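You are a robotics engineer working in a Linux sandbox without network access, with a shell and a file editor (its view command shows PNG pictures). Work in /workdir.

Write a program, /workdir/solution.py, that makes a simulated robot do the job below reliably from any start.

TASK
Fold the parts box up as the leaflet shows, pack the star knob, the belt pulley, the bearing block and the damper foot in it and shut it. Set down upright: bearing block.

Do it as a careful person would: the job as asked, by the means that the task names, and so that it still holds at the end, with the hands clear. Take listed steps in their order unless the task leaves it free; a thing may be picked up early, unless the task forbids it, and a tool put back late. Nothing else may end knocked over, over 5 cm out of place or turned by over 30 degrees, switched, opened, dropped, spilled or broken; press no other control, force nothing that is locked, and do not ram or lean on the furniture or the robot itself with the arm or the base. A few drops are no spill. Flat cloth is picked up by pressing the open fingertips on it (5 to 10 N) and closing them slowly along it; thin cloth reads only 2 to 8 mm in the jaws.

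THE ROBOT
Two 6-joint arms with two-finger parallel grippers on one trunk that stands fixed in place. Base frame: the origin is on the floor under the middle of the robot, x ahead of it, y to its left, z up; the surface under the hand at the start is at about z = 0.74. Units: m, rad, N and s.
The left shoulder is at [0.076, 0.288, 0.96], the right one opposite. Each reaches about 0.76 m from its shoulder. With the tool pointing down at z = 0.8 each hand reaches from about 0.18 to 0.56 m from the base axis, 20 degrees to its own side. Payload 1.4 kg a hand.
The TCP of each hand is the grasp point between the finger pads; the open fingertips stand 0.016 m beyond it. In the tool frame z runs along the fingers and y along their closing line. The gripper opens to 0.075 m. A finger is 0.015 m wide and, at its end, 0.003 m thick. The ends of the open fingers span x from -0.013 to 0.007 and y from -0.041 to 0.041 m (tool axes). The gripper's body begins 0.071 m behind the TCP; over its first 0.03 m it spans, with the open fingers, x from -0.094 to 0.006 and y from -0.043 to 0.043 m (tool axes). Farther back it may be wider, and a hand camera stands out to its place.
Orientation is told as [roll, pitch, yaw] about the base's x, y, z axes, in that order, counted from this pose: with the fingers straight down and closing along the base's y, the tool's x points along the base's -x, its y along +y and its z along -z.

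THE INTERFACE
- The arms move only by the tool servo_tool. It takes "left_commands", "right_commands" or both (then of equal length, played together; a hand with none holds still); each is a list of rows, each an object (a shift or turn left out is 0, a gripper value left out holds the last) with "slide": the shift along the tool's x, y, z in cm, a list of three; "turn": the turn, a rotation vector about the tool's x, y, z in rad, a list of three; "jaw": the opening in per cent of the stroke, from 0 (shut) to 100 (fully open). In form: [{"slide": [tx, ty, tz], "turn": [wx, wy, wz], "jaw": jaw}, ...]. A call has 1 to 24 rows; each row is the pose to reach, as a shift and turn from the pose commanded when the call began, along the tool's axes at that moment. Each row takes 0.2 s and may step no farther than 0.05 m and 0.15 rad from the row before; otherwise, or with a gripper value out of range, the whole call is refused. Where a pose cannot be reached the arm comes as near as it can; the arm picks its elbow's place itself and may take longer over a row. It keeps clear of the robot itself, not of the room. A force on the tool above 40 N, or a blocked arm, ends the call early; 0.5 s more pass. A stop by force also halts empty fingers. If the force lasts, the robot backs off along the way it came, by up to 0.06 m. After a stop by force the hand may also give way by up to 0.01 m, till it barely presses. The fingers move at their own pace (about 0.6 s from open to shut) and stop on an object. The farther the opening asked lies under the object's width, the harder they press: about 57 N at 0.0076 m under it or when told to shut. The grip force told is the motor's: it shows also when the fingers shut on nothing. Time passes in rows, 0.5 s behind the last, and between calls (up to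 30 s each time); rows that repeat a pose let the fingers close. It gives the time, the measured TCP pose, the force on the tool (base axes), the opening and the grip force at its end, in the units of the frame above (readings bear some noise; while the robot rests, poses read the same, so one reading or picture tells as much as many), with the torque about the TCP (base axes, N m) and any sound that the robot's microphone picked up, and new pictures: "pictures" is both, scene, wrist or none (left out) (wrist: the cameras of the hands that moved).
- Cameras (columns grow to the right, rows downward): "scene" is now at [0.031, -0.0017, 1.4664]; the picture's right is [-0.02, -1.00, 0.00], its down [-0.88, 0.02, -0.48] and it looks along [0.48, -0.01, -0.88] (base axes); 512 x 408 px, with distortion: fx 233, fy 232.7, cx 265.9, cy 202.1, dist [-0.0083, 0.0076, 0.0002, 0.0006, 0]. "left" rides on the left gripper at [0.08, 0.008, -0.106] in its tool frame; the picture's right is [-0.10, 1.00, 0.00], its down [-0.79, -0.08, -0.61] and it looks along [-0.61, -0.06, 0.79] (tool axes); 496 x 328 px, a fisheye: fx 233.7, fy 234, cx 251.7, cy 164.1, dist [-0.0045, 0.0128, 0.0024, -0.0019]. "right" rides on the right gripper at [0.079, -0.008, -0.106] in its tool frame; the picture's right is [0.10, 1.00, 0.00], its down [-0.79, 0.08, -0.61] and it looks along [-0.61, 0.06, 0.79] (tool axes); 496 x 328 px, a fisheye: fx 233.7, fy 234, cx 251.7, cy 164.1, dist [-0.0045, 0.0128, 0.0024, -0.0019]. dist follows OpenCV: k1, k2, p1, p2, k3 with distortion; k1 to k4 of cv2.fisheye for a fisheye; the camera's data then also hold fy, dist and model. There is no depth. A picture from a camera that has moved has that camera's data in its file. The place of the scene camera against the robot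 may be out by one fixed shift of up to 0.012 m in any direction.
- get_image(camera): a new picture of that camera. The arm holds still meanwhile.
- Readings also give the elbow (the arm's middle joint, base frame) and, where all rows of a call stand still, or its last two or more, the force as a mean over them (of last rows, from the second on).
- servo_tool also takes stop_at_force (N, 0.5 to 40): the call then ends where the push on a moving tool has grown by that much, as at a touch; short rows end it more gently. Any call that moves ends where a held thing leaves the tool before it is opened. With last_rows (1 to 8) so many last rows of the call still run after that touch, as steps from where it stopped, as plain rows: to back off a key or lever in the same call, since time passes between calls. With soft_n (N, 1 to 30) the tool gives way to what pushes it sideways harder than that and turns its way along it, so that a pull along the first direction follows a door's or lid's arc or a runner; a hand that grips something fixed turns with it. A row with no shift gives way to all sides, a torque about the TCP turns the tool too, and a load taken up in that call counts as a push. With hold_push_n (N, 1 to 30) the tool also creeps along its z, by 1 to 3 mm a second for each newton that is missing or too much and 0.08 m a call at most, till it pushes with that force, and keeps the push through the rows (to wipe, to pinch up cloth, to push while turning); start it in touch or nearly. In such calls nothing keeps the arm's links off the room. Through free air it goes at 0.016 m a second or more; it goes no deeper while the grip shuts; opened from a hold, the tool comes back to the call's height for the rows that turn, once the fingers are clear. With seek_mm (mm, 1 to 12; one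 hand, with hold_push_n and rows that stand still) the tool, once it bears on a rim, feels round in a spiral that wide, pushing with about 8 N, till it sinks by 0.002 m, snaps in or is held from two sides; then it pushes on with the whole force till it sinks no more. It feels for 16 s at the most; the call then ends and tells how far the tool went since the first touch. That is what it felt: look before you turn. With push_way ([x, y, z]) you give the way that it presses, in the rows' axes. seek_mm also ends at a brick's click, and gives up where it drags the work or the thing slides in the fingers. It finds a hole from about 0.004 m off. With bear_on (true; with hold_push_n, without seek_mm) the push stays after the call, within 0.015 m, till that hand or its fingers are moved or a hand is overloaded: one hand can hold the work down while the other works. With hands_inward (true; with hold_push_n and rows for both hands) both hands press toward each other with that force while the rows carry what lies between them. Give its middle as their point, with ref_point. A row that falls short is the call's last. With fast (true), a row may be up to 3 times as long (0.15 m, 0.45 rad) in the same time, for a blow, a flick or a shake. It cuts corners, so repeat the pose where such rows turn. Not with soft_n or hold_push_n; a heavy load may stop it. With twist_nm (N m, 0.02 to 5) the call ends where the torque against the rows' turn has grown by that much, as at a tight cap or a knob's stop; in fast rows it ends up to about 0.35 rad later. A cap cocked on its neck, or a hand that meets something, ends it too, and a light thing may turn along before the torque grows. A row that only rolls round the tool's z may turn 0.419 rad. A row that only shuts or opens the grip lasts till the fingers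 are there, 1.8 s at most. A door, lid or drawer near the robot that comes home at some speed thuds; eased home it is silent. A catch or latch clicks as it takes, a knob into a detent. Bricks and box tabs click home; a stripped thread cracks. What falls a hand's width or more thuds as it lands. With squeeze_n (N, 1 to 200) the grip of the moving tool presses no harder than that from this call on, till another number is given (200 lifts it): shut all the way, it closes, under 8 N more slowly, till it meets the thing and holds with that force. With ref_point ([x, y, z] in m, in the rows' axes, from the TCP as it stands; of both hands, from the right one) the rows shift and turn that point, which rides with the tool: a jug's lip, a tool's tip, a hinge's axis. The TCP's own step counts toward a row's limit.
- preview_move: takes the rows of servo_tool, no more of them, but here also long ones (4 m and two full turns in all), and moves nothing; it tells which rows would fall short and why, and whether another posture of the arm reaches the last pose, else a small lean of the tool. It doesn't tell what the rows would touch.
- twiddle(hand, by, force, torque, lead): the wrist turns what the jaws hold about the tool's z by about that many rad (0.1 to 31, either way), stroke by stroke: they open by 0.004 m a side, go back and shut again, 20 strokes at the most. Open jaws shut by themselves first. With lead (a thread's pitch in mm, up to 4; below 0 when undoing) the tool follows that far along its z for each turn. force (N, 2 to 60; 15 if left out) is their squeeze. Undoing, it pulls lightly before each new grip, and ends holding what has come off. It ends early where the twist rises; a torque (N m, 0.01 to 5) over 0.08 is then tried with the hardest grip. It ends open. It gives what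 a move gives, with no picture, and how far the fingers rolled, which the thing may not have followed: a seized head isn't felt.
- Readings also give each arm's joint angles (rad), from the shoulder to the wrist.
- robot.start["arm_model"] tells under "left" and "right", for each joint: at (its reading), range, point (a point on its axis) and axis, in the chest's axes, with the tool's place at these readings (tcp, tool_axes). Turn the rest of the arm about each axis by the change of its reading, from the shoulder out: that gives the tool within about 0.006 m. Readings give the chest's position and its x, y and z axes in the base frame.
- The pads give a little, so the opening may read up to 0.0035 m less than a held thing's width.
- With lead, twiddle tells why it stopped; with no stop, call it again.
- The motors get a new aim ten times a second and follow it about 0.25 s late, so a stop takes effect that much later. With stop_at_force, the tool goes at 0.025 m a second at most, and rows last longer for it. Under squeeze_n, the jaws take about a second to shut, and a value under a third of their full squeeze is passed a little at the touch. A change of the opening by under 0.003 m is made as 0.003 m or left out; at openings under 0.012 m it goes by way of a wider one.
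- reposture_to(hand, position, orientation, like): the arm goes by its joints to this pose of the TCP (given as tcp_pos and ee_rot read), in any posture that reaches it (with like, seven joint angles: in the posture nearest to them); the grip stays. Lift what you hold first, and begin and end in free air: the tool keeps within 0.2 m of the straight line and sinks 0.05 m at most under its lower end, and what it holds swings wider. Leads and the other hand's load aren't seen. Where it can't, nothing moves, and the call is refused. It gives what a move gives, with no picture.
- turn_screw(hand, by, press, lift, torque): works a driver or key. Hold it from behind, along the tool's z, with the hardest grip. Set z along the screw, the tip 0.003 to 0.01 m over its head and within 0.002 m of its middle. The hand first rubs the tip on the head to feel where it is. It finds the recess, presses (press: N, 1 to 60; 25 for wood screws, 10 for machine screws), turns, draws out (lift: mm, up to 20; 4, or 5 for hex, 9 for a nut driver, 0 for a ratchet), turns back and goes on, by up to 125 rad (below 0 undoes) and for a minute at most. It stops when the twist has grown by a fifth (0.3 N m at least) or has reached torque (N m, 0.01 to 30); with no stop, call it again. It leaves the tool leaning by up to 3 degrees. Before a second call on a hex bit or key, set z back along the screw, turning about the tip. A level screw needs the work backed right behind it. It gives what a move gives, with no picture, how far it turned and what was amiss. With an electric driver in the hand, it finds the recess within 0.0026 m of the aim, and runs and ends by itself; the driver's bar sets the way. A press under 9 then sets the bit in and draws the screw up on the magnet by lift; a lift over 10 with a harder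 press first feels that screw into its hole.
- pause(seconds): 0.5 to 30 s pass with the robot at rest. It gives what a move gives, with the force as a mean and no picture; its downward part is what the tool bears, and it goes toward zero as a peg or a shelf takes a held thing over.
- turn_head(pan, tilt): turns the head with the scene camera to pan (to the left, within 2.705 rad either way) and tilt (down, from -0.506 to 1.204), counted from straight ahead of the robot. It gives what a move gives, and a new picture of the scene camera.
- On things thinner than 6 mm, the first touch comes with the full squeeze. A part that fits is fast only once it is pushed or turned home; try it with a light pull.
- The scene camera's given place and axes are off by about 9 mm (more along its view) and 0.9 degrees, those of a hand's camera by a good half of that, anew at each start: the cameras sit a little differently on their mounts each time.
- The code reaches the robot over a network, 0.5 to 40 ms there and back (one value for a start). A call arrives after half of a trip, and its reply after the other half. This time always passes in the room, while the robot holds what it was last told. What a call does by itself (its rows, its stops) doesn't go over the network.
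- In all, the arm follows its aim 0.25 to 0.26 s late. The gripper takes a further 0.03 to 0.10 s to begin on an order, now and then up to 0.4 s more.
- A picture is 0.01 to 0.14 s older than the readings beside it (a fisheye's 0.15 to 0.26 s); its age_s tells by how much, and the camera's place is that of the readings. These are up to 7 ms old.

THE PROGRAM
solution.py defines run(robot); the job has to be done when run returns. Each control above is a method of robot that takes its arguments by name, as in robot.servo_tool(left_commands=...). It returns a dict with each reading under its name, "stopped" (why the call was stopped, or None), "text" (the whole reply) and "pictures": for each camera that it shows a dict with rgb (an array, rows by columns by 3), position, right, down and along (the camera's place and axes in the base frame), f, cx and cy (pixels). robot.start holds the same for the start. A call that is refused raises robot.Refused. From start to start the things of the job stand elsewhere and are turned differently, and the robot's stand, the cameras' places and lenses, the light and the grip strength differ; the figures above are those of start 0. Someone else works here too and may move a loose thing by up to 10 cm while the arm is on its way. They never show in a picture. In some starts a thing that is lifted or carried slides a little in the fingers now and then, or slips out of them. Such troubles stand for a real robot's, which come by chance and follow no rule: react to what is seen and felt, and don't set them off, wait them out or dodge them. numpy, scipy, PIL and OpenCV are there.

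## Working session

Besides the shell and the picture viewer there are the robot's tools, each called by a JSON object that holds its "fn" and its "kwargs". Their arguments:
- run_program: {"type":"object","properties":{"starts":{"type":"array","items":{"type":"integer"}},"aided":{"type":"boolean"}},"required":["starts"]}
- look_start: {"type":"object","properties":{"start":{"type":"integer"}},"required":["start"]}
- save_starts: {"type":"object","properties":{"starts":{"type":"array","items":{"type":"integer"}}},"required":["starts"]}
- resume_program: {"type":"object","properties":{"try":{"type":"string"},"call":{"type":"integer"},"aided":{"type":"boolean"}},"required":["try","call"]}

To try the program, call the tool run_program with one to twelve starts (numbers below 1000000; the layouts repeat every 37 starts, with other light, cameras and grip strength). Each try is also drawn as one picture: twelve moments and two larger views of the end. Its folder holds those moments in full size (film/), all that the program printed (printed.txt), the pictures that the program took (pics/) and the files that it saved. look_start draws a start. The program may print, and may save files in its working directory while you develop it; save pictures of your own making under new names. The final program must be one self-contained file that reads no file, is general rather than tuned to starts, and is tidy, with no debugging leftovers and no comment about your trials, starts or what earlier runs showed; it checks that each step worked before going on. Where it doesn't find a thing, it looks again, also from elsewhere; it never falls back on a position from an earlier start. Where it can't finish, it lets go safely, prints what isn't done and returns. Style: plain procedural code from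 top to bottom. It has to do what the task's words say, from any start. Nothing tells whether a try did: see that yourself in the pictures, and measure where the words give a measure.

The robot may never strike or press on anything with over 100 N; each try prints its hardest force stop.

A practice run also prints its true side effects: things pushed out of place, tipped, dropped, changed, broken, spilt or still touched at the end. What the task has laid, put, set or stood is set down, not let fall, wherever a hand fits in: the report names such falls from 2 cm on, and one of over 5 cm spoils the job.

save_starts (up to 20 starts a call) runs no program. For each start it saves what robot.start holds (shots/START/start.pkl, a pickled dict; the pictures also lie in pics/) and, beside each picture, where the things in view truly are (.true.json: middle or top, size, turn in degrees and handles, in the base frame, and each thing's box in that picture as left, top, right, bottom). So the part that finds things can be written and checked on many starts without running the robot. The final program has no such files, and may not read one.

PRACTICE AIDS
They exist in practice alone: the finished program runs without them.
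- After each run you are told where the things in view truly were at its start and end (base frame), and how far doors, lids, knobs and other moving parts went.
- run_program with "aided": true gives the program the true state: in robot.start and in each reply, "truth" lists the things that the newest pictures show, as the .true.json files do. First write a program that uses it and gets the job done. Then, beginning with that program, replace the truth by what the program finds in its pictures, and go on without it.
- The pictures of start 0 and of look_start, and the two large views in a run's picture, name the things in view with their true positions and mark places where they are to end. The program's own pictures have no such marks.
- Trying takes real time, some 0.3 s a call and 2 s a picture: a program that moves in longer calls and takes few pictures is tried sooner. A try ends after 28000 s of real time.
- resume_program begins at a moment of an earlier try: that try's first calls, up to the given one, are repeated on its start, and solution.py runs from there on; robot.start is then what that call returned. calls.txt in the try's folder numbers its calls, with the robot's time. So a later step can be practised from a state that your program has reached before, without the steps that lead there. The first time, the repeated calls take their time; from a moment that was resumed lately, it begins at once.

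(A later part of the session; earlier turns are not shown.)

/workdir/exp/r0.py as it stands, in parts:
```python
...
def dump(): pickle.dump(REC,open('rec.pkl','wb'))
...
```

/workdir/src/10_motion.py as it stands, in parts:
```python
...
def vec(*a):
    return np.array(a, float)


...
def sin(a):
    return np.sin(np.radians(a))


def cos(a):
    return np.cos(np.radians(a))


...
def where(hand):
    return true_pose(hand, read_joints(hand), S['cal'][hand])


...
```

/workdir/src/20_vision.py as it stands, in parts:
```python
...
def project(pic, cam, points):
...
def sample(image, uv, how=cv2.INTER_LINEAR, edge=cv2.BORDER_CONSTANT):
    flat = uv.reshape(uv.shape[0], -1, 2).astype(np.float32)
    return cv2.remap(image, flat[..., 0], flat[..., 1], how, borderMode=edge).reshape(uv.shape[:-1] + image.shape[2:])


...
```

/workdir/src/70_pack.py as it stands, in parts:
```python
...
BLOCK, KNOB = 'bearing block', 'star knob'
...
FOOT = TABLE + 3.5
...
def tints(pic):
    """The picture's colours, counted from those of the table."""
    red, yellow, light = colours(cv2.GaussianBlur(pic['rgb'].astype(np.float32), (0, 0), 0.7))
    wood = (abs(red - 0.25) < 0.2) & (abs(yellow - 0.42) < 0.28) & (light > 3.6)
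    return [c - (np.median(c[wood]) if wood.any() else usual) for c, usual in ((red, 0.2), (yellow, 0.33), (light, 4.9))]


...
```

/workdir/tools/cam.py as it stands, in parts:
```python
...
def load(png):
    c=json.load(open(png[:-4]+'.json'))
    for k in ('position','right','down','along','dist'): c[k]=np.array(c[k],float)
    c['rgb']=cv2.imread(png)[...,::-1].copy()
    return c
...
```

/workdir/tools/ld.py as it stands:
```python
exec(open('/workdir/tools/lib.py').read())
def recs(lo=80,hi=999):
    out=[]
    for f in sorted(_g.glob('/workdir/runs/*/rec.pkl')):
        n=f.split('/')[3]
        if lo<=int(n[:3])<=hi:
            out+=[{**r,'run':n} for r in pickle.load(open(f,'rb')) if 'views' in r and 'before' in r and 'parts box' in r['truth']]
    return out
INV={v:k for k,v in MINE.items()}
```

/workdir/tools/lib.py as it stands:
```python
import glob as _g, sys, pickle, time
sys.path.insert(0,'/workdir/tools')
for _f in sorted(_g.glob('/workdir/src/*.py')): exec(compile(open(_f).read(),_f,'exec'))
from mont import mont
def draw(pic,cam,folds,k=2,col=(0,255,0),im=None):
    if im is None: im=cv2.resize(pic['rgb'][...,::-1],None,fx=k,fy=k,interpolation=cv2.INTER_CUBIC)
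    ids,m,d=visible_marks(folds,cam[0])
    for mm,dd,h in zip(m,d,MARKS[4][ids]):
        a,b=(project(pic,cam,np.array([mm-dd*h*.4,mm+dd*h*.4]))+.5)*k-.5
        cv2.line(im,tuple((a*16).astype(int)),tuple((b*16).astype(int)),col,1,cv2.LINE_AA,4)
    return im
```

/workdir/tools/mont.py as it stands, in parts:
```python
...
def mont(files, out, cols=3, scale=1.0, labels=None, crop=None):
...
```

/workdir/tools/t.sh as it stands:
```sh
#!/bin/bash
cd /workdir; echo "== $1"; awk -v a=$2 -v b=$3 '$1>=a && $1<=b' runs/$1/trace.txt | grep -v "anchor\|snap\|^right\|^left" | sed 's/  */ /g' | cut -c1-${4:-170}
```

```bash
cd /workdir; tools/t.sh 119_start95 61 160 190 | grep -v "travel<views"; tools/t.sh 119_start89 233 275 150
```

```text
== 119_start95
62 travel<crease_side:14 L[-125,8,16] e0,0,-2 F0,0,2 g30 R[101,6,15] e-1,0,0 F2,-3,1 g0 
63 settle<crease_side:15 L[-125,8,16] e0,0,-2 F0,0,-0 g30 
64 crease_side:16 R[101,6,3] e3,-2,-5 F1,0,19 g0 
65 crease_side:17 L[-115,8,4] e3,-3,1 F-7,3,-0 g31 
66 crease_side:18 L[-116,8,4] e3,-3,0 F-3,-2,4 g31 R[101,6,3] e2,-3,-5 F5,2,23 g0 
67 crease_side:19 L[-71,8,129] e9,-1,-0 F-1,-4,-0 g30 RS14 FW3 BW3 box d2,0,-0 t14 
68 crease_side:20 RS2 FW0 BW0 t1 
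69 crease_side:21 L[-128,8,68] e0,1,3 F0,0,-1 g30 t1 
70 crease_side:22 R[101,6,60] e-1,-1,0 F0,0,-0 g0 RS8 box d-2,0,0 
73 travel<crease_side:14 L[-125,8,16] e-2,0,3 F0,0,2 g31 R[101,6,15] e0,-1,-0 F0,0,2 g0 
74 settle<crease_side:15 L[-125,8,16] e1,0,-1 F0,0,0 g31 
75 crease_side:16 R[101,6,3] e3,-3,-5 F2,2,19 g0 RS4 t4 
76 crease_side:17 L[-115,8,4] e5,-1,1 F-8,2,8 g31 RS2 t2 
77 crease_side:18 L[-116,8,4] e5,-1,-0 F-7,0,12 g31 R[101,6,3] e2,-3,-5 F6,1,22 g0 t2 
78 crease_side:19 L[-71,8,129] e7,-1,-3 F-6,-4,2 g31 RS38 LS5 FW3 BW11 box d19,-1,1 t38 
79 crease_side:20 box d19,-1,1 t39 
80 crease_side:21 L[-128,8,68] e1,-1,-1 F0,0,-1 g31 RS11 LS1 BW2 box d2,-1,0 t11 
81 crease_side:22 R[101,6,60] e0,0,-0 F1,1,-2 g0 RS14 FW1 BW0 
84 travel<crease_side:14 L[-101,6,15] e2,0,-1 F0,-1,2 g0 R[127,7,21] e-1,-2,1 F0,0,1 g30 
85 settle<crease_side:15 R[127,7,21] e0,-1,-2 F1,-2,0 g30 
86 crease_side:16 L[-101,6,3] e2,0,-3 F-1,1,20 g0 
87 crease_side:17 R[113,7,12] e1,3,-1 F2,-2,1 g30 
88 crease_side:18 L[-101,6,3] e1,0,-3 F-2,4,21 g0 R[107,7,12] e1,3,-2 F2,-3,1 g30 
89 crease_side:19 R[65,7,136] e4,3,-4 F5,-4,-2 g30 RS25 LS32 FW3 BW9 box d-13,0,0 t32 
90 crease_side:20 box d-14,0,0 t32 
91 crease_side:21 R[131,7,74] e1,3,-2 F-1,2,-1 g30 RS19 LS9 BW2 t9 
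92 crease_side:22 L[-101,6,60] e3,-1,0 F0,-1,-1 g0 LS11 FW1 
95 travel<fold_side:12 L[-126,6,21] e1,-1,-2 F0,0,3 g30 R[45,6,11] e-1,3,-4 F1,-1,2 g0 
96 fold_side:13 R[45,6,4] e3,-2,-8 F3,-1,25 g0 
97 fold_side:14 L[-106,6,27] e3,-2,-3 F-3,0,-4 g30 LS31 
98 fold_side:15 L[-46,0,28] e-10,-1,-6 F-15,1,20 g29 LS142 LFE-15 LBE-15 
99 fold_side:16 LS147 LFE-28 LBE-28 
100 fold_side:17 L[-108,6,79] e1,-1,-1 F0,4,-1 g30 LS86 LFE-12 LBE-12 
101 fold_side:18 R[45,6,71] e1,3,-2 F1,-2,-2 g0 
104 travel<fold_side:12 L[-36,6,10] e1,0,0 F0,-1,1 g0 R[126,6,21] e2,4,-1 F1,1,1 g30 
105 fold_side:13 L[-36,6,3] e0,-2,-3 F-3,2,21 g0 
106 fold_side:14 R[106,6,27] e-2,3,-2 F1,0,-4 g30 RS32 
107 fold_side:15 R[46,0,28] e22,-5,-12 F18,2,21 g32 RS111 
108 fold_side:16 
109 fold_side:17 R[108,6,79] e1,3,-2 F-3,5,-1 g30 RS64 
110 fold_side:18 L[-36,6,70] e3,0,1 F0,2,-2 g0 
113 travel<fold_side:12 L[-36,6,10] e3,-2,-1 F-1,0,1 g0 R[126,6,21] e1,1,-3 F2,-2,2 g30 box d3,0,0 
114 fold_side:13 L[-36,6,3] e1,-4,-3 F-3,3,22 g0 box d3,0,0 
115 fold_side:14 R[106,6,27] e-1,3,-2 F1,-1,-3 g30 RS86 box d3,0,0 
116 fold_side:15 R[46,0,28] e6,0,-2 F14,1,19 g29 RS145 RFE-22 RBE-22 box d3,-1,0 
117 fold_side:16 RS158 RFE-71 RBE-71 box d3,-1,0 
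118 fold_side:17 R[108,6,79] e1,4,-1 F-4,4,-1 g30 RS92 RFE-38 RBE-38 box d3,-1,0 
119 fold_side:18 L[-36,6,70] e3,-2,1 F0,3,-2 g0 box d3,-1,0 
122 travel<fold_front_ear:19 L[-28,31,10] e2,0,-2 F2,-1,2 g0 R[135,-83,86] e1,3,1 F-1,2,0 g0 
123 fold_front_ear:20 L[-28,31,3] e1,-1,-2 F-3,2,18 g0 
124 fold_front_ear:22 R[135,-83,11] e0,2,2 F1,0,2 g0 
125 fold_front_ear:23 R[85,-116,11] e0,3,-2 F0,-1,-1 g0 RFE10 
126 fold_front_ear:23 R[92,-117,11] e0,2,-2 F-1,1,-2 g0 
127 travel<sweep_ear:3 R[100,-119,11] e-1,1,-3 F0,-1,2 g0 
128 sweep_ear:4 R[60,-39,31] e28,-23,-16 F8,-16,14 g0 RS103 RFE37 FW-8 WT6 box d0,8,1 t2 
129 sweep_ear:5 box d-1,9,1 t2 
130 sweep_ear:6 R[49,-91,87] e1,3,-2 F1,0,-1 g0 RS92 RFE10 FW-0 WT1 box d-3,7,-1 
131 fold_front_ear:26 L[-28,31,70] e4,-1,0 F0,-1,-0 g0 box d0,5,-1 
134 travel<fold_front_ear:19 L[-28,31,10] e2,-2,-0 F-1,1,2 g0 R[104,-115,86] e-1,3,-2 F-1,1,-1 g0 
135 fold_front_ear:20 L[-28,31,3] e1,-3,-3 F-3,1,15 g0 
136 fold_front_ear:22 R[104,-115,11] e1,2,-1 F-1,1,-0 g0 
137 fold_front_ear:23 R[92,-117,11] e1,2,-2 F0,0,-2 g0 
138 travel<sweep_ear:3 R[100,-119,11] e1,2,-1 F0,0,1 g0 
139 sweep_ear:4 R[59,-39,31] e31,-25,-15 F5,-11,13 g0 RS109 RFE32 FW-11 WT8 box d0,5,1 t2 
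140 sweep_ear:5 box d0,6,1 t2 
141 sweep_ear:6 R[49,-93,86] e-1,3,-1 F0,0,-1 g0 RS92 RFE12 FW0 WT1 box d-4,1,-2 
142 fold_front_ear:26 L[-28,31,70] e2,0,-1 F0,0,-2 g0 box d-3,1,-2 
145 travel<fold_front_ear:19 L[-28,31,10] e1,2,-1 F0,-3,1 g0 R[103,-116,86] e0,2,-1 F-1,2,-0 g0 
146 fold_front_ear:20 L[-28,31,3] e0,1,-3 F-4,1,19 g0 
147 fold_front_ear:22 R[103,-116,11] e-3,4,-3 F0,-1,2 g0 
148 fold_front_ear:23 R[92,-117,11] e0,2,-3 F-2,2,-2 g0 
149 travel<sweep_ear:3 R[101,-119,11] e-3,4,0 F1,-1,4 g0 
150 sweep_ear:4 R[60,-39,31] e28,-27,-15 F9,-16,16 g0 RS103 RFE34 FW-8 WT6 box d0,4,0 t2 
151 sweep_ear:5 box d0,5,0 t2 
152 sweep_ear:6 R[49,-90,87] e0,3,-0 F-1,-1,-2 g0 RS92 RFE13 FW-0 WT1 box d-2,2,-1 
153 fold_front_ear:26 L[-28,31,70] e4,-1,0 F-1,3,-2 g0 box d-1,2,-1 
156 jaws<let_go:6 L[-60,-90,151] e-2,-2,-0 F0,3,0 g75 R[73,-82,151] e0,0,1 F-1,1,-0 g74 
157 let_go:9 L[-78,-91,224] e-2,-1,1 F1,-2,-2 g75 R[91,-81,224] e1,0,1 F2,-2,-2 g74 
160 travel<park:3 L[-276,-226,204] e-1,0,-0 F2,-1,-1 g75 R[661,-151,204] e0,-3,3 F-1,-2,-1 g74 
== 119_start89
234 travel<park:3 L[-395,-52,204] e-1,0,1 F0,0,-1 g75 R[518,-272,204] e2,-1,0 F1,1,1 g74 box d-1,-2,0 
235 survey_parts:14 box d-1,-2,0 
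235 see bearing block 0.80 [ -3.3 -11.1] -8
235 see damper foot 0.83 [-2.3 -7.7] 
235 see belt pulley 0.71 [ 1.7 -7.1] 
235 see star knob 1.00 [ 0.6 -10.6] 
236 pass_lid:13 R[265,32,81] e0,0,0 F0,0,1 g62 box d-1,-2,0 
237 settle<hand_picture:2 R[265,32,81] e1,0,-1 F0,0,1 g62 box d-1,-2,0 
238 see star knob 1.00 [-0.9 -1.1] 
239 pass_lid:13 R[254,34,81] e1,1,-0 F0,0,2 g62 box d-1,-2,0 
240 settle<hand_picture:2 R[254,34,81] e0,-1,-1 F0,1,2 g62 box d-1,-2,0 
241 see star knob 1.00 [-1.9 -2.3] 
242 take_part:18 R[255,33,35] e0,-1,0 F0,0,1 g62 box d-1,-2,0 
243 settle<hand_picture:2 R[255,33,35] e1,-1,-1 F0,-2,1 g62 box d-1,-2,0 
244 see star knob 0.18 [-2.8 -4.5] 
245 take_part:23 R[255,33,12] e0,-1,-0 F0,0,2 g54 box d-1,-2,0 
246 jaws<take_part:24 R[255,33,12] e0,0,-0 F-1,0,0 g41 box d-1,-2,0 
246 plan star knob [ 28. 3. 315. 12. 15. 12.] [('star knob', 'right', 36)]
247 pack_part:5 R[255,33,71] e-1,0,0 F0,-1,-2 g41 box d-1,-2,0 
248 pass_lid:13 R[41,29,71] e-1,-1,-0 F2,-1,0 g41 box d-1,-2,0 
249 settle<pack_part:7 R[41,29,71] e0,0,-0 F1,-3,-0 g41 box d-1,-2,0 
251 pack_part:9 R[41,29,22] e0,0,-0 F0,0,0 g41 box d-1,-2,0 
252 settle<pack_part:10 R[41,29,22] e1,1,-0 F0,0,1 g41 box d-1,-2,0 
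253 pack_part:11 R[41,29,11] e-1,2,3 F0,-2,5 g41 box d-1,-2,0 
254 jaws<pack_part:16 R[41,29,11] e1,1,1 F0,0,1 g51 box d-1,-2,0 
255 pack_part:17 R[41,29,81] e1,2,1 F0,1,-0 g51 box d-1,-2,0 
256 jaws<pack_part:18 R[41,29,81] e1,2,1 F0,0,-2 g75 box d-1,-2,0 
257 settle<hand_picture:2 R[41,29,81] e0,0,2 F-2,2,-1 g75 box d-1,-2,0 
258 see star knob 0.01 [-0.2 1.4] 
259 jaws<let_go:6 L[-396,-52,204] e0,-1,-0 F0,0,0 g75 R[41,29,83] e0,0,1 F-1,1,-2 g75 box d-1,-2,0 
260 let_go:9 R[35,1,151] e0,1,0 F0,-1,-1 g75 box d-1,-2,0 
263 travel<park:3 L[-395,-52,204] e0,-1,-0 F-1,0,1 g75 R[518,-272,204] e0,-1,-0 F-2,-1,-1 g75 box d-1,-2,0 
264 survey_parts:14 box d-1,-2,0 
264 see bearing block 0.79 [ -3.4 -10.6] -5
264 see damper foot 0.79 [-3.1 -7.7] 
264 see belt pulley 0.67 [ 1.6 -7.4] 
264 see star knob 0.06 [-4.2 -2.3] 
265 survey_parts:14 box d-1,-2,0 
265 see star knob 0.05 [ 49.8 -256.2] 
266 pass_lid:13 R[203,-32,162] e-1,-1,0 F0,-3,-1 g75 box d-1,-2,0 
267 settle<hand_picture:2 R[203,-32,162] e0,0,-0 F0,-1,-1 g75 box d-1,-2,0 
268 see star knob 0.91 [-160.1 87.4] 
269 pass_lid:13 R[-81,-106,81] e1,1,-1 F5,-3,-0 g62 box d-1,-2,0 
270 settle<hand_picture:2 R[-81,-106,81] e0,1,0 F4,-4,-1 g62 box d-1,-2,0 
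271 see star knob 0.12 [-171.9 -39.2] 
271 plan star knob [ 11. 3. 345. 0. 15. 0.] [('star knob', 'right', 36)]
272 jaws<let_go:6 L[-395,-53,204] e0,0,-0 F-1,2,1 g75 R[-82,-105,81] e0,-2,-0 F2,-2,-1 g62 box d-1,-2,0 
273 let_go:9 R[-82,-105,156] e1,-2,-2 F4,-3,-1 g62 box d-1,-2,0 
```

```bash
cd /workdir; for r in runs/10[58]_start* runs/112_start* runs/118_start* runs/119_start*; do awk -v r=${r#runs/} '/fold_side:15/{l=$0} /fold_side:16/{m=$0} /fold_side:17/{print r, l, "|", m}' $r/trace.txt | sed 's/fold_side:1[56]//g; s/  */ /g; s/ [LR]BE-*[0-9]*//g; s/_start/_/' | cut -c1-130; done
```

```text
105_74 88 L[-46,0,28] e-8,0,-3 F-11,2,16 g30 LS142 LFE-14 | 89 LS145 LFE-26 
105_74 97 R[46,0,28] e6,-2,-2 F11,1,16 g30 RS143 RFE-16 | 98 RS147 RFE-30 
105_75 102 L[-46,0,28] e-4,0,-0 F-12,3,16 g30 LS144 LFE-18 | 103 LS147 LFE-30 box d2,0,-0 
105_75 111 R[46,0,28] e4,1,-0 F12,2,17 g29 RS144 RFE-19 | 112 RS152 RFE-50 
105_77 106 L[-46,0,28] e-12,-2,-7 F-16,1,20 g30 LS142 LFE-14 | 107 LS146 LFE-28 
105_77 115 R[46,0,28] e8,-3,-3 F11,1,16 g30 RS142 RFE-14 | 116 RS145 RFE-26 
105_79 93 L[-46,0,28] e-11,-1,-5 F-12,1,18 g30 LS141 LFE-12 | 94 LS145 LFE-26 
105_79 102 R[46,-1,29] e11,-5,-7 F12,0,17 g30 RS140 RFE-9 | 103 RS142 RFE-18 
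105_81 87 L[-46,0,28] e-6,1,-1 F-10,1,16 g29 LS142 LFE-16 | 88 LS146 LFE-28 
105_81 96 R[46,0,28] e6,-1,-2 F10,2,15 g30 RS142 RFE-15 | 97 RS147 RFE-28 
105_83 112 L[-46,0,28] e-8,1,-2 F-9,0,15 g30 LS142 LFE-14 | 113 LS145 LFE-26 
105_83 121 R[46,0,28] e6,-4,-3 F9,1,15 g30 RS142 RFE-14 | 122 RS146 RFE-28 
108_76 93 L[-47,-4,29] e-1,-7,-9 F1,-2,1 g30 LS15 box d7,1,-1 | 94 box d7,1,-1 
108_76 102 L[-47,-4,29] e-4,2,-1 F-11,-4,18 g30 LS144 LFE-18 | 103 LS148 LFE-32 
108_76 111 R[46,0,28] e5,1,-1 F10,2,15 g30 RS143 RFE-17 | 112 RS147 RFE-31 
108_78 93 L[-46,0,28] e-5,-1,-2 F-11,1,16 g29 LS142 LFE-16 | 94 LS147 LFE-30 
108_78 102 R[46,0,28] e6,-1,-1 F12,3,17 g30 RS143 RFE-18 | 103 RS148 RFE-35 
108_80 85 L[-46,0,28] e-7,0,-2 F-11,0,17 g29 LS143 LFE-16 | 86 LS147 LFE-30 
108_80 94 R[46,0,28] e14,-4,-8 F15,2,17 g30 RS138 RFE-7 | 95 RS141 RFE-14 
108_84 129 L[-46,0,28] e-6,1,-1 F-11,2,18 g30 LS143 LFE-16 | 130 LS147 LFE-28 
108_84 138 R[46,0,28] e4,-1,-0 F9,2,13 g30 RS142 RFE-15 | 139 RS146 RFE-28 
108_88 128 L[-46,0,28] e-5,-1,-1 F-11,1,17 g30 LS143 LFE-16 | 129 LS147 LFE-30 
108_88 137 R[46,0,28] e5,1,-2 F11,2,16 g30 RS144 RFE-18 | 138 RS150 RFE-41 
108_90 85 L[-46,0,28] e-5,1,-2 F-10,0,13 g29 LS141 LFE-13 box d2,1,0 | 86 LS144 LFE-24 box d2,0,0 
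108_90 94 R[46,0,28] e7,0,-3 F13,3,19 g30 RS143 RFE-17 | 95 RS148 RFE-35 
112_82 98 L[-46,0,28] e-8,0,-3 F-10,1,15 g30 LS141 LFE-13 | 99 LS145 LFE-24 
112_82 107 R[46,0,28] e5,0,-2 F11,3,16 g30 RS143 RFE-16 | 108 RS147 RFE-29 
112_85 85 L[-46,0,28] e-7,0,-2 F-10,1,16 g29 LS142 LFE-14 | 86 LS147 LFE-28 
112_85 94 R[46,0,28] e9,-2,-3 F12,0,15 g30 RS141 RFE-12 | 95 RS144 RFE-21 
112_86 87 L[-46,0,28] e-7,-2,-3 F-13,0,17 g30 LS142 LFE-14 | 88 LS146 LFE-28 
112_86 96 R[46,0,28] e7,-1,-2 F12,2,17 g30 RS143 RFE-16 | 97 RS147 RFE-30 
112_91 115 L[-46,0,28] e-5,0,-1 F-11,1,17 g30 LS143 LFE-16 | 116 LS147 LFE-31 
112_91 124 R[46,0,28] e5,-2,-1 F11,0,15 g30 RS143 RFE-16 | 125 RS146 RFE-28 
112_92 87 L[-46,0,28] e-5,1,-2 F-11,0,17 g30 LS143 LFE-16 | 88 LS147 LFE-30 
112_92 96 R[46,0,28] e6,-1,-2 F9,1,15 g29 RS142 RFE-14 | 97 RS146 RFE-28 
112_96 97 L[-46,-1,29] e-8,0,-3 F-12,0,17 g30 LS142 LFE-15 | 98 LS146 LFE-28 
112_96 106 R[46,0,28] e7,-1,-3 F10,2,15 g30 RS142 RFE-14 | 107 RS146 RFE-27 
118_100 85 L[-46,0,28] e-5,1,0 F-9,0,16 g30 LS143 LFE-16 FW0 box d-1,-2,-0 | 86 LS147 LFE-30 box d-1,-2,-0 
118_100 94 R[46,-1,29] e13,-3,-8 F17,-3,17 g30 RS139 RFE-8 box d-1,-2,0 | 95 RS142 RFE-16 box d-2,-2,0 
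118_104 85 L[-46,0,28] e-7,1,-1 F-11,1,16 g30 LS143 LFE-16 | 86 LS147 LFE-31 
118_104 94 R[46,-1,29] e10,-3,-6 F14,0,17 g30 RS142 RFE-14 | 95 RS146 RFE-28 
118_107 95 L[-46,0,28] e-6,0,-2 F-13,1,18 g29 LS143 LFE-18 | 96 LS152 LFE-48 
118_107 104 R[46,0,28] e4,-1,-1 F11,2,16 g30 RS143 RFE-16 | 105 RS147 RFE-28 
118_109 116 L[-46,0,28] e-5,1,-2 F-14,1,20 g30 LS144 LFE-19 | 117 LS155 LFE-60 
118_109 125 R[46,0,28] e8,-2,-4 F13,2,17 g30 RS143 RFE-16 | 126 RS147 RFE-29 
118_123 87 L[-46,0,28] e-5,-3,-2 F-14,2,19 g29 LS144 LFE-20 | 88 LS158 LFE-68 
118_123 96 R[46,0,28] e6,-3,-1 F8,2,12 g29 RS141 RFE-12 | 97 RS144 RFE-21 
118_99 106 L[-46,0,28] e-5,-1,-0 F-11,1,15 g30 LS143 LFE-16 | 107 LS147 LFE-29 
118_99 115 R[46,0,28] e6,-1,-2 F11,2,15 g30 RS142 RFE-14 | 116 RS146 RFE-27 
119_87 95 L[-46,0,28] e-8,-2,-3 F-14,2,17 g30 LS142 LFE-14 | 96 LS146 LFE-27 
119_87 104 R[46,0,28] e5,-2,-2 F11,2,16 g30 RS143 RFE-16 | 105 RS147 RFE-29 
119_89 87 L[-46,0,28] e-7,0,-3 F-12,1,17 g30 LS142 LFE-15 | 88 LS147 LFE-28 
119_89 96 R[46,0,28] e6,-1,-2 F12,1,16 g29 RS143 RFE-16 | 97 RS147 RFE-29 
119_93 87 L[-46,0,28] e-7,0,-2 F-13,2,19 g30 LS143 LFE-16 | 88 LS147 LFE-29 
119_93 96 R[46,0,28] e5,-2,-1 F10,1,15 g29 RS143 RFE-16 | 97 RS147 RFE-30 
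119_94 92 L[-46,0,28] e-8,2,-3 F-12,3,18 g30 LS143 LFE-16 box d2,0,0 | 93 LS146 LFE-27 box d2,0,0 
119_94 101 R[46,0,28] e8,-1,-4 F11,3,15 g30 RS142 RFE-14 | 102 RS146 RFE-28 
119_95 98 L[-46,0,28] e-10,-1,-6 F-15,1,20 g29 LS142 LFE-15 | 99 LS147 LFE-28 
119_95 107 R[46,0,28] e22,-5,-12 F18,2,21 g32 RS111 | 108 
119_95 116 R[46,0,28] e6,0,-2 F14,1,19 g29 RS145 RFE-22 box d3,-1,0 | 117 RS158 RFE-71 box d3,-1,0 
119_97 87 L[-46,0,28] e-7,-1,-3 F-14,0,19 g30 LS144 LFE-18 | 88 LS155 LFE-61 
119_97 96 R[46,0,28] e8,-3,-2 F13,1,17 g30 RS143 RFE-16 | 97 RS147 RFE-30 
```

```bash
cd /workdir; cat > tools/q6.py <<'E'
exec(open('/workdir/tools/ld.py').read())
R=pickle.load(open('/workdir/runs/119_start89/rec.pkl','rb'))
ims=[];lab=[]
for r in R:
    if r['tag']=='part' and r['name']==KNOB and r['calls'] in (238,244,258,264,268,271):
        im=r['pic']['rgb'][...,::-1].copy(); im=cv2.resize(im,(496,328)) if im.shape[0]!=328 else im
        ims.append(im); lab.append(str(r['calls']))
mont(ims,'/workdir/v/a.png',3,1.2,lab)
E
python tools/q6.py
```

```text
(no output)
```

View /workdir/v/a.png

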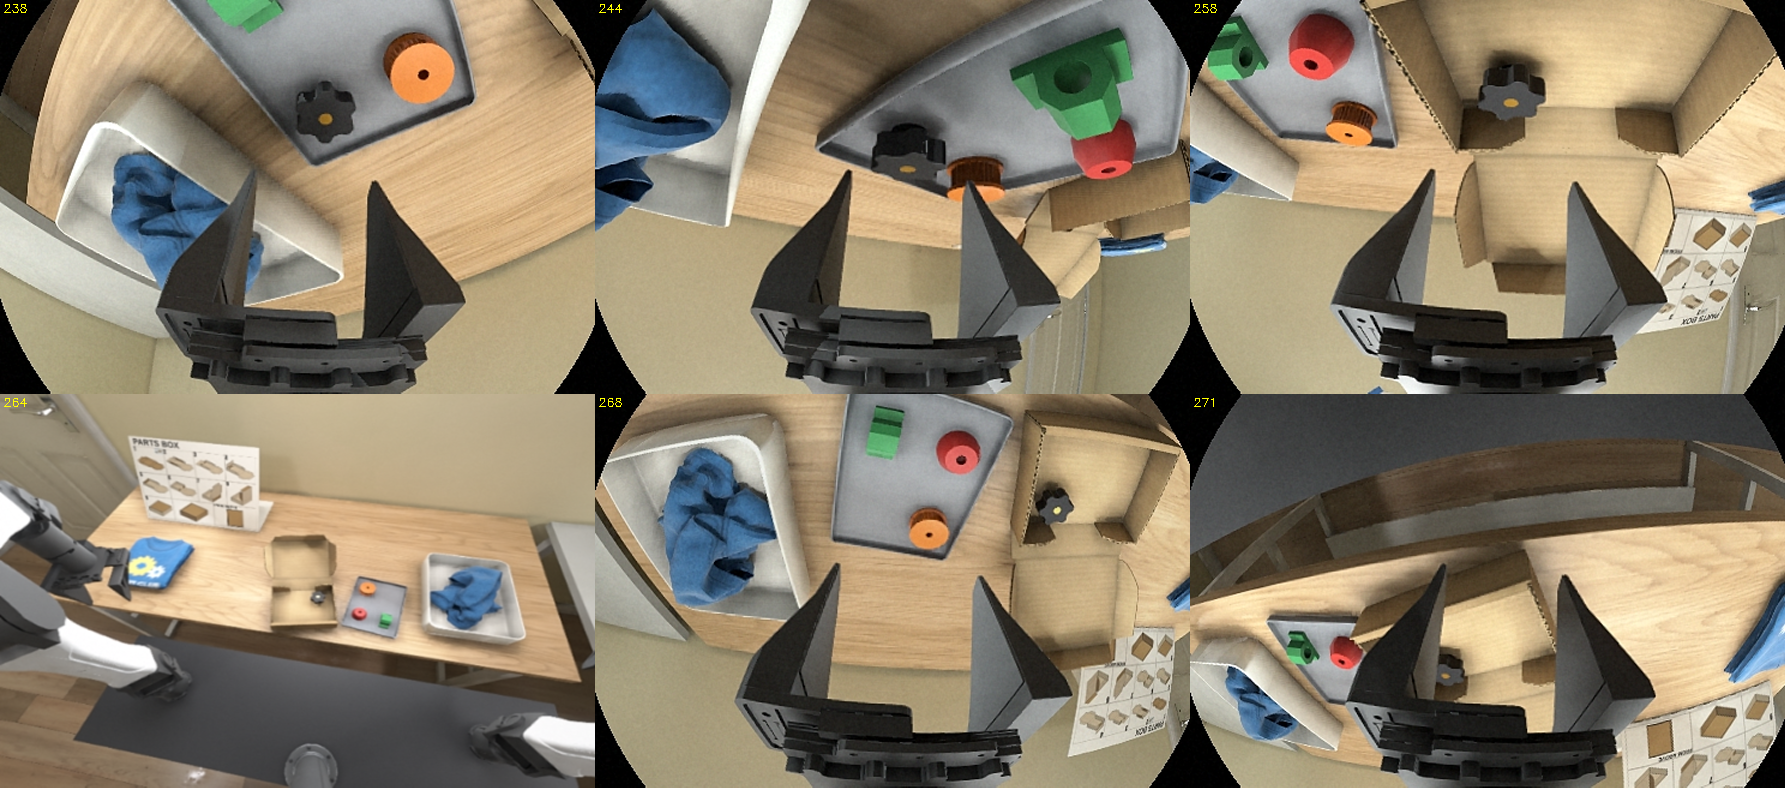

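```bash
cd /workdir; cat > tools/k1.py <<'E'
exec(open('/workdir/tools/ld.py').read())
D=[]
for f in sorted(_g.glob('/workdir/runs/1*/rec.pkl')):
    R=pickle.load(open(f,'rb')); st=[r['state'] for r in R if 'state' in r]
    if not st or 'err' not in st[-1]: continue
    seen=set()
    for r in R:
        if r['tag']=='part' and r['calls'] not in seen:
            same=[x for x in R if x['tag']=='part' and x['calls']==r['calls'] and x['name']==KNOB]
            if same:
                seen.add(r['calls']); r=same[0]
                D.append(dict(run=f.split('/')[3],calls=r['calls'],pic=r['pic'],cam=r['cam'],near=r['near'],edge=st[-1]['edge'],true=None if not r['truth'] else vec(*r['truth']['centre'][:2])*1000+st[-1]['err'][:2],tilt=r['truth'] and r['truth']['tilt']))
print(len(D)); pickle.dump(D,open('/workdir/v/knobs.pkl','wb'))
E
python tools/k1.py; cat > tools/k2.py <<'E'
exec(open('/workdir/tools/ld.py').read())
D=pickle.load(open('/workdir/v/knobs.pkl','rb'))
def feats(pic,cam,edge):
    X, Y = np.meshgrid(np.arange(edge - 30, 720, 1.5), np.arange(-400, 450, 1.5))
    uv = project(pic, cam, np.stack([X, Y, 0 * X + FOOT + 24], -1))
    red, yellow, light = [cv2.GaussianBlur(sample(c, uv), (0, 0), 1) for c in tints(pic)]
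    def around(layer, radius):
        return np.array([np.roll(layer, (round(radius * cos(a) / 1.5), round(radius * sin(a) / 1.5)), (0, 1)) for a in range(0, 360, 30)])
    L,Yw=around(light,11.5),around(yellow,11.5)
    return X,Y,dict(dl=light-L.max(0),dlm=light-L.mean(0),dy=yellow-Yw.mean(0),dyx=yellow-Yw.max(0),hy=Yw.max(0),hl=L.max(0),hr=around(red,11.5).min(0),sur=around(light,32).mean(0)-L.max(0),y=yellow,spread=L.max(0)-L.min(0))
out={0:[],1:[]}
for d in D:
    if d['true'] is None: continue
    X,Y,F=feats(d['pic'],d['cam'],d['edge']); m=np.hypot(X-d['true'][0],Y-d['true'][1])<16
    i=np.where(m,np.minimum(F['dyx'],-F['hl']),-9).argmax()
    out[int(d['pic']['rgb'].shape[0]==408)].append([F[k].flat[i] for k in F]+[d['calls'],int(d['run'][:3]),int(d['run'][9:])])
np.set_printoptions(precision=2)
print(list(F))
for k,v in out.items():
    v=np.array(v); print(k,len(v)); print(np.percentile(v[:,:-3],[0,3,10,50,90,97,100],axis=0)); print(v[np.argsort(v[:,3])[:8]])
E
python tools/k2.py
```

```text
221
['dl', 'dlm', 'dy', 'dyx', 'hy', 'hl', 'hr', 'sur', 'y', 'spread']
0 133
[[-0.64 -0.1  -0.02 -0.03 -0.32 -1.67 -0.22 -0.54 -0.26  0.  ]
 [ 0.1   0.31  0.03  0.   -0.29 -1.42 -0.2  -0.18 -0.13  0.05]
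 [ 0.26  0.39  0.43  0.42 -0.27 -1.25 -0.19 -0.06  0.18  0.07]
 [ 0.68  0.77  0.83  0.8  -0.24 -0.91 -0.17  0.52  0.56  0.18]
 [ 0.92  1.02  1.    0.96 -0.13 -0.57 -0.11  0.76  0.79  0.45]
 [ 1.09  1.22  1.09  1.05 -0.01 -0.24 -0.07  0.94  0.88  0.72]
 [ 1.17  1.37  1.33  1.3   0.12  0.    0.    1.14  1.09  1.13]]
[[  0.72   0.76  -0.02  -0.03  -0.23  -0.22  -0.14  -0.08  -0.26   0.12 418.   119.    89.  ]
 [  0.76   0.82  -0.01  -0.02  -0.24  -0.23  -0.14  -0.06  -0.25   0.18 348.   119.    89.  ]
 [  0.68   0.72   0.02  -0.01  -0.2   -0.24  -0.15  -0.1   -0.22   0.1  323.   119.    89.  ]
 [  0.     0.     0.     0.     0.     0.     0.     0.     0.     0.   422.   119.    89.  ]
 [  0.84   0.88   0.03   0.    -0.21  -0.39  -0.14   0.02  -0.21   0.12 415.   119.    89.  ]
 [ -0.64  -0.1    0.12   0.03   0.12  -0.06  -0.1   -0.54   0.15   0.99 372.   119.    89.  ]
 [  0.84   0.87   0.13   0.12  -0.25  -0.49  -0.14   0.    -0.13   0.06 401.   119.    89.  ]
 [ -0.25   0.11   0.18   0.13  -0.18  -0.47  -0.2   -0.11  -0.05   0.72 352.   119.    89.  ]]
1 88
[[-0.74 -0.28 -0.01 -0.03 -0.25 -1.   -0.2  -0.43 -0.23  0.05]
 [-0.35  0.2   0.01 -0.02 -0.24 -0.9  -0.19 -0.35 -0.2   0.07]
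 [ 0.2   0.46  0.02  0.   -0.24 -0.83 -0.18 -0.27 -0.17  0.08]
 [ 0.66  0.73  0.14  0.11 -0.16 -0.58 -0.12  0.37 -0.05  0.15]
 [ 0.89  0.94  0.31  0.27 -0.11 -0.17 -0.04  0.52  0.14  0.5 ]
 [ 0.96  1.03  0.32  0.29 -0.09 -0.08 -0.03  0.55  0.16  0.85]
 [ 1.21  1.25  0.33  0.31 -0.07 -0.03 -0.02  0.56  0.17  0.94]]
[[  0.42   0.56  -0.01  -0.03  -0.21  -0.34  -0.15  -0.26  -0.23   0.27 379.   119.    89.  ]
 [  0.51   0.64   0.02  -0.02  -0.14  -0.3   -0.14  -0.27  -0.16   0.23 340.   119.    89.  ]
 [  0.25   0.49   0.    -0.02  -0.16  -0.19  -0.14  -0.42  -0.18   0.42 365.   119.    89.  ]
 [  0.67   0.69   0.02  -0.02  -0.16  -0.45  -0.15  -0.11  -0.17   0.07 366.   119.    89.  ]
 [  0.3    0.46  -0.    -0.02  -0.21  -0.22  -0.12  -0.16  -0.22   0.32 398.   119.    89.  ]
 [  0.2    0.43   0.01  -0.01  -0.15  -0.2   -0.14  -0.43  -0.16   0.47 411.   119.    89.  ]
 [  0.26   0.54   0.01  -0.01  -0.2   -0.21  -0.14  -0.29  -0.2    0.56 412.   119.    89.  ]
 [  0.2    0.42   0.02  -0.    -0.19  -0.15  -0.13  -0.15  -0.19   0.43 265.   119.    89.  ]]
```

```bash
cd /workdir; cat > tools/q6.py <<'E'
exec(open('/workdir/tools/ld.py').read())
D=pickle.load(open('/workdir/v/knobs.pkl','rb'))
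ims=[];lab=[]
for d in D:
    if d['run']=='119_start89' and d['true'] is not None:
        uv=project(d['pic'],d['cam'],vec(*d['true'],FOOT+24)).astype(int); k=40 if d['pic']['rgb'].shape[0]==328 else 16
        im=cv2.getRectSubPix(d['pic']['rgb'][...,::-1].copy(),(2*k,2*k),(float(uv[0]),float(uv[1])))
        ims.append(cv2.resize(im,(130,130),interpolation=cv2.INTER_CUBIC)); lab.append(str(d['calls']))
print(len(ims)); mont(ims,'/workdir/v/a.png',10,1,lab)
E
python tools/q6.py; grep "see star" runs/119_start89/trace.txt | cut -c1-60 | tr '\n' ';'
```

```text
48
235 see star knob 1.00 [  0.6 -10.6] ;238 see star knob 1.00 [-0.9 -1.1] ;241 see star knob 1.00 [-1.9 -2.3] ;244 see star knob 0.18 [-2.8 -4.5] ;258 see star knob 0.01 [-0.2  1.4] ;264 see star knob 0.06 [-4.2 -2.3] ;265 see star knob 0.05 [  49.8 -256.2] ;268 see star knob 0.91 [-160.1   87.4] ;271 see star knob 0.12 [-171.9  -39.2] ;277 see star knob 0.02 [-4.6 -2.6] ;278 see star knob 0.05 [ 195.1 -440.8] ;282 see star knob 1.00 [1.5 1.9] ;309 see star knob 0.08 [2.2 0.2] ;315 see star knob 0.03 [317.  369.3] ;316 see star knob 0.03 [  57.  -341.5] ;319 see star knob 0.52 [ -94.  -422.7] ;323 see star knob 0.54 [ 152.6 -327.2] ;327 see star knob 0.29 [ 273.1 -246.1] ;330 see star knob 0.76 [-0.7 -4.2] ;334 see star knob 0.16 [ 1.  -0.8] ;340 see star knob 0.02 [  15.2 -277.8] ;341 see star knob 0.02 [319.4 373.4] ;344 see star knob 0.38 [ 146.5 -411.4] ;348 see star knob 0.34 [ 177.7 -336.6] ;352 see star knob 0.32 [-174.2 -364. ] ;355 see star knob 0.88 [-0.8 -5. ] ;359 see star knob 0.15 [ 0.8 -0.7] ;365 see star knob 0.00 [317.1 372.2] ;366 see star knob 0.04 [  12.2 -373.1] ;369 see star knob 0.77 [ -81.5 -453.6] ;372 see star knob 0.22 [-162.9 -461.6] ;378 see star knob 0.02 [318.7 370.8] ;379 see star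 knob 0.05 [  49.3 -255.1] ;382 see star knob 0.92 [-3.1 -7. ] ;386 see star knob 1.00 [1.1 2.2] ;391 see star knob 0.23 [ 1.  -0.7] ;397 see star knob 0.04 [-4.1 -2.1] ;398 see star knob 0.06 [ 194.6 -441.5] ;401 see star knob 0.69 [-152.3  173.1] ;405 see star knob -0.0 True;411 see star knob 0.02 [317.1 372.1] ;412 see star knob 0.02 [  49.7 -255.1] ;415 see star knob 0.29 [ 127.2 -391.3] ;418 see star knob 0.60 [ 165.7 -359.9] ;422 see star knob 0.14 [ 142.5 -390.3] ;428 see star knob 0.02 [298.5 366.8] ;429 see star knob 0.03 [ 213.7 -424. ] ;432 see star knob 1.00 [-0.4 -6.8] ;
```

View /workdir/v/a.png

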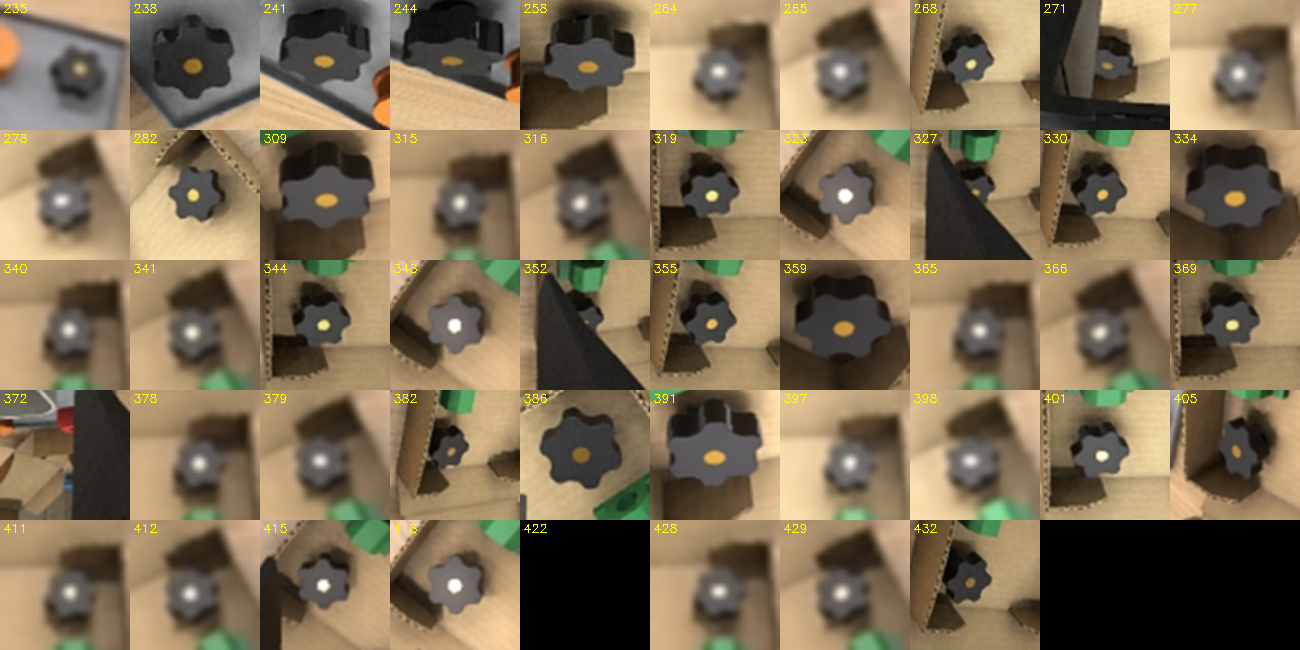

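```bash
cd /workdir; sed -n '/^def prepare/,/^def [a-oq-z]/p' src/20_vision.py; cat > tools/k3.py <<'E'
exec(open('/workdir/tools/ld.py').read())
D=pickle.load(open('/workdir/v/knobs.pkl','rb'))
def signs_of(pic,cam,edge):
    X, Y = np.meshgrid(np.arange(edge - 30, 720, 1.5), np.arange(-400, 450, 1.5))
    uv = project(pic, cam, np.stack([X, Y, 0 * X + FOOT + 24], -1))
    red, yellow, light = [cv2.GaussianBlur(sample(c, uv), (0, 0), 1) for c in tints(pic)]
    def around(layer, radius):
        return np.array([np.roll(layer, (round(radius * cos(a) / 1.5), round(radius * sin(a) / 1.5)), (0, 1)) for a in range(0, 360, 30)])
    head, tint = around(light, 11.5), around(yellow, 11.5)
    dot = light + 0.6 * yellow
    apart = abs(around(light, 29) - head.mean(0)) + 2 * abs(around(yellow, 29) - tint.mean(0))
    return X,Y,dict(dot=(dot - around(dot, 10).max(0))/0.5, even=2-np.ptp(head,axis=0)/0.35, grey=(0.03-tint.max(0))/0.1, notblue=(around(red,11.5).min(0)+0.4)/0.12,
                    apart=np.sort(apart,0)[3]/0.3, dark=-head.mean(0)/0.25)
rows=[]
for d in D:
    X,Y,F=signs_of(d['pic'],d['cam'],d['edge']); A=np.array(list(F.values())); P=A.min(0)
    m=np.hypot(X-d['true'][0],Y-d['true'][1])<20 if d['true'] is not None else X<0
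    i=np.where(m,P,-9).argmax(); j=np.where(m,-9,P).argmax()
    rows.append((P.flat[i] if m.any() else np.nan,P.flat[j],d['run'],d['calls'],d['pic']['rgb'].shape[0],A.reshape(len(A),-1)[:,i],A.reshape(len(A),-1)[:,j],project(d['pic'],d['cam'],vec(X.flat[j],Y.flat[j],FOOT+24)).astype(int)))
np.set_printoptions(precision=2); print(list(F))
for r in sorted([r for r in rows if r[0]==r[0]],key=lambda r:r[0])[:22]: print('T %.2f %.2f'%r[:2],*r[2:6])
for r in sorted(rows,key=lambda r:-r[1])[:14]: print('F %.2f %.2f'%r[:2],*r[2:5],r[6],r[7])
E
python tools/k3.py
```

```text
def prepare(pic):
    """Add the log brightness and a mask of what may be card or table (not gripper, robot or lens rim)."""
    if 'light' not in pic:
        rgb = pic['rgb'].astype(np.float32)
        soft = cv2.GaussianBlur(rgb, (0, 0), 0.8)
        level = np.percentile(soft[..., 0], 75)
        warm = (soft[..., 0] - soft[..., 2] > 0.16 * soft[..., 0]) & (soft[..., 0] > 0.3 * level)
        warm = cv2.morphologyEx(warm.astype(np.uint8), cv2.MORPH_CLOSE, cv2.getStructuringElement(cv2.MORPH_ELLIPSE, (9, 9)))
        pic['light'] = np.log(np.maximum(rgb.mean(2), 0.25 * level))
        pic['free'] = cv2.erode(warm, np.ones((3, 3), np.uint8), borderValue=0)
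    return pic


def find_marks(pic, cam, folds, reach, skip=()):
['dot', 'even', 'grey', 'notblue', 'apart', 'dark']
T -0.68 0.43 108_start76 284 328 [-0.68 -0.41 -0.66  1.59  2.19  3.81]
T -0.45 0.18 119_start89 372 328 [-0.1   1.46 -0.45  3.24  1.66  0.08]
T -0.01 0.20 119_start89 352 328 [ 0.02 -0.01  2.19  1.77  0.55  3.56]
T -0.01 0.22 119_start89 327 328 [-0.01  1.07  2.07  1.94  0.51  4.18]
T -0.00 0.16 119_start89 422 328 [ 0.    2.    0.3   3.33  0.   -0.  ]
T 0.21 0.33 108_start78 269 328 [0.39 0.21 1.79 1.67 1.38 4.12]
T 0.45 0.08 118_start104 245 328 [1.83 1.15 0.45 3.15 3.25 5.34]
T 0.60 0.08 118_start104 242 328 [0.84 0.6  1.16 2.76 2.45 5.53]
T 0.61 0.17 118_start107 304 328 [0.94 0.85 0.61 2.37 4.24 6.41]
T 0.65 0.18 100_start39 275 328 [1.61 1.39 0.65 2.76 3.31 5.4 ]
T 0.66 0.16 119_start97 295 328 [0.66 0.7  2.65 2.03 2.69 5.46]
T 0.68 0.11 105_start77 284 328 [0.86 0.68 2.76 1.96 2.08 4.88]
T 0.82 0.09 118_start104 239 328 [1.25 0.82 1.24 2.83 2.7  5.8 ]
T 0.86 0.10 118_start100 236 408 [0.86 1.65 1.35 2.79 1.54 1.98]
T 0.87 0.15 118_start100 333 328 [1.07 0.87 1.48 2.63 1.94 5.1 ]
T 0.88 0.50 108_start78 282 328 [0.93 0.88 1.66 1.73 2.65 3.42]
T 0.89 0.07 118_start100 283 408 [0.89 1.77 1.68 2.86 1.78 2.1 ]
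T 0.89 0.40 108_start76 297 328 [1.72 0.89 2.68 1.72 3.32 3.63]
T 0.90 0.21 119_start97 288 328 [1.02 0.9  2.82 1.89 2.17 3.63]
T 0.93 0.12 118_start123 239 408 [0.93 1.58 1.59 2.82 1.96 2.87]
T 0.93 0.36 108_start76 278 328 [1.25 0.93 2.59 1.66 2.18 5.74]
T 0.94 0.10 100_start39 250 408 [1.01 1.29 1.9  2.82 0.94 2.69]
F 1.22 0.70 119_start89 271 328 [0.7  0.76 1.99 1.83 0.73 6.55] [218 266]
F 1.85 0.67 119_start89 268 328 [ 0.67  0.9   1.44  1.1   8.35 14.59] [487  16]
F 0.94 0.51 119_start87 263 328 [0.51 0.64 2.23 1.88 1.44 4.16] [327 285]
F 0.88 0.50 108_start78 282 328 [ 0.5   1.5   2.99  1.51  0.57 14.33] [ 5 35]
F 1.80 0.49 112_start82 293 328 [ 0.49  1.2   2.38  1.37  9.64 13.66] [ 6 17]
F 1.14 0.48 107_start75 290 328 [ 0.48  1.07  3.    1.28 12.52 13.6 ] [489  30]
F 1.69 0.46 112_start82 309 328 [0.46 0.83 2.38 2.04 0.58 5.35] [317 266]
F 1.85 0.45 112_start82 290 328 [0.45 0.64 1.96 2.   0.67 5.67] [290 269]
F 1.59 0.44 112_start91 292 328 [0.44 1.41 0.76 2.09 0.99 2.14] [242 171]
F -0.68 0.43 108_start76 284 328 [0.43 0.44 2.46 1.64 0.48 3.99] [178 321]
F 0.99 0.42 116_start96 310 328 [ 0.42  1.37  2.69  0.87  0.48 14.04] [12 29]
F 1.80 0.41 119_start89 369 328 [ 0.41  1.28  1.97  1.09  8.6  14.72] [ 6 35]
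F 0.89 0.40 108_start76 297 328 [ 0.4   0.76  1.42  1.08  0.88 13.15] [ 7 42]
F 1.20 0.38 119_start89 323 328 [0.5  1.53 2.24 2.42 0.8  0.38] [359  79]
```

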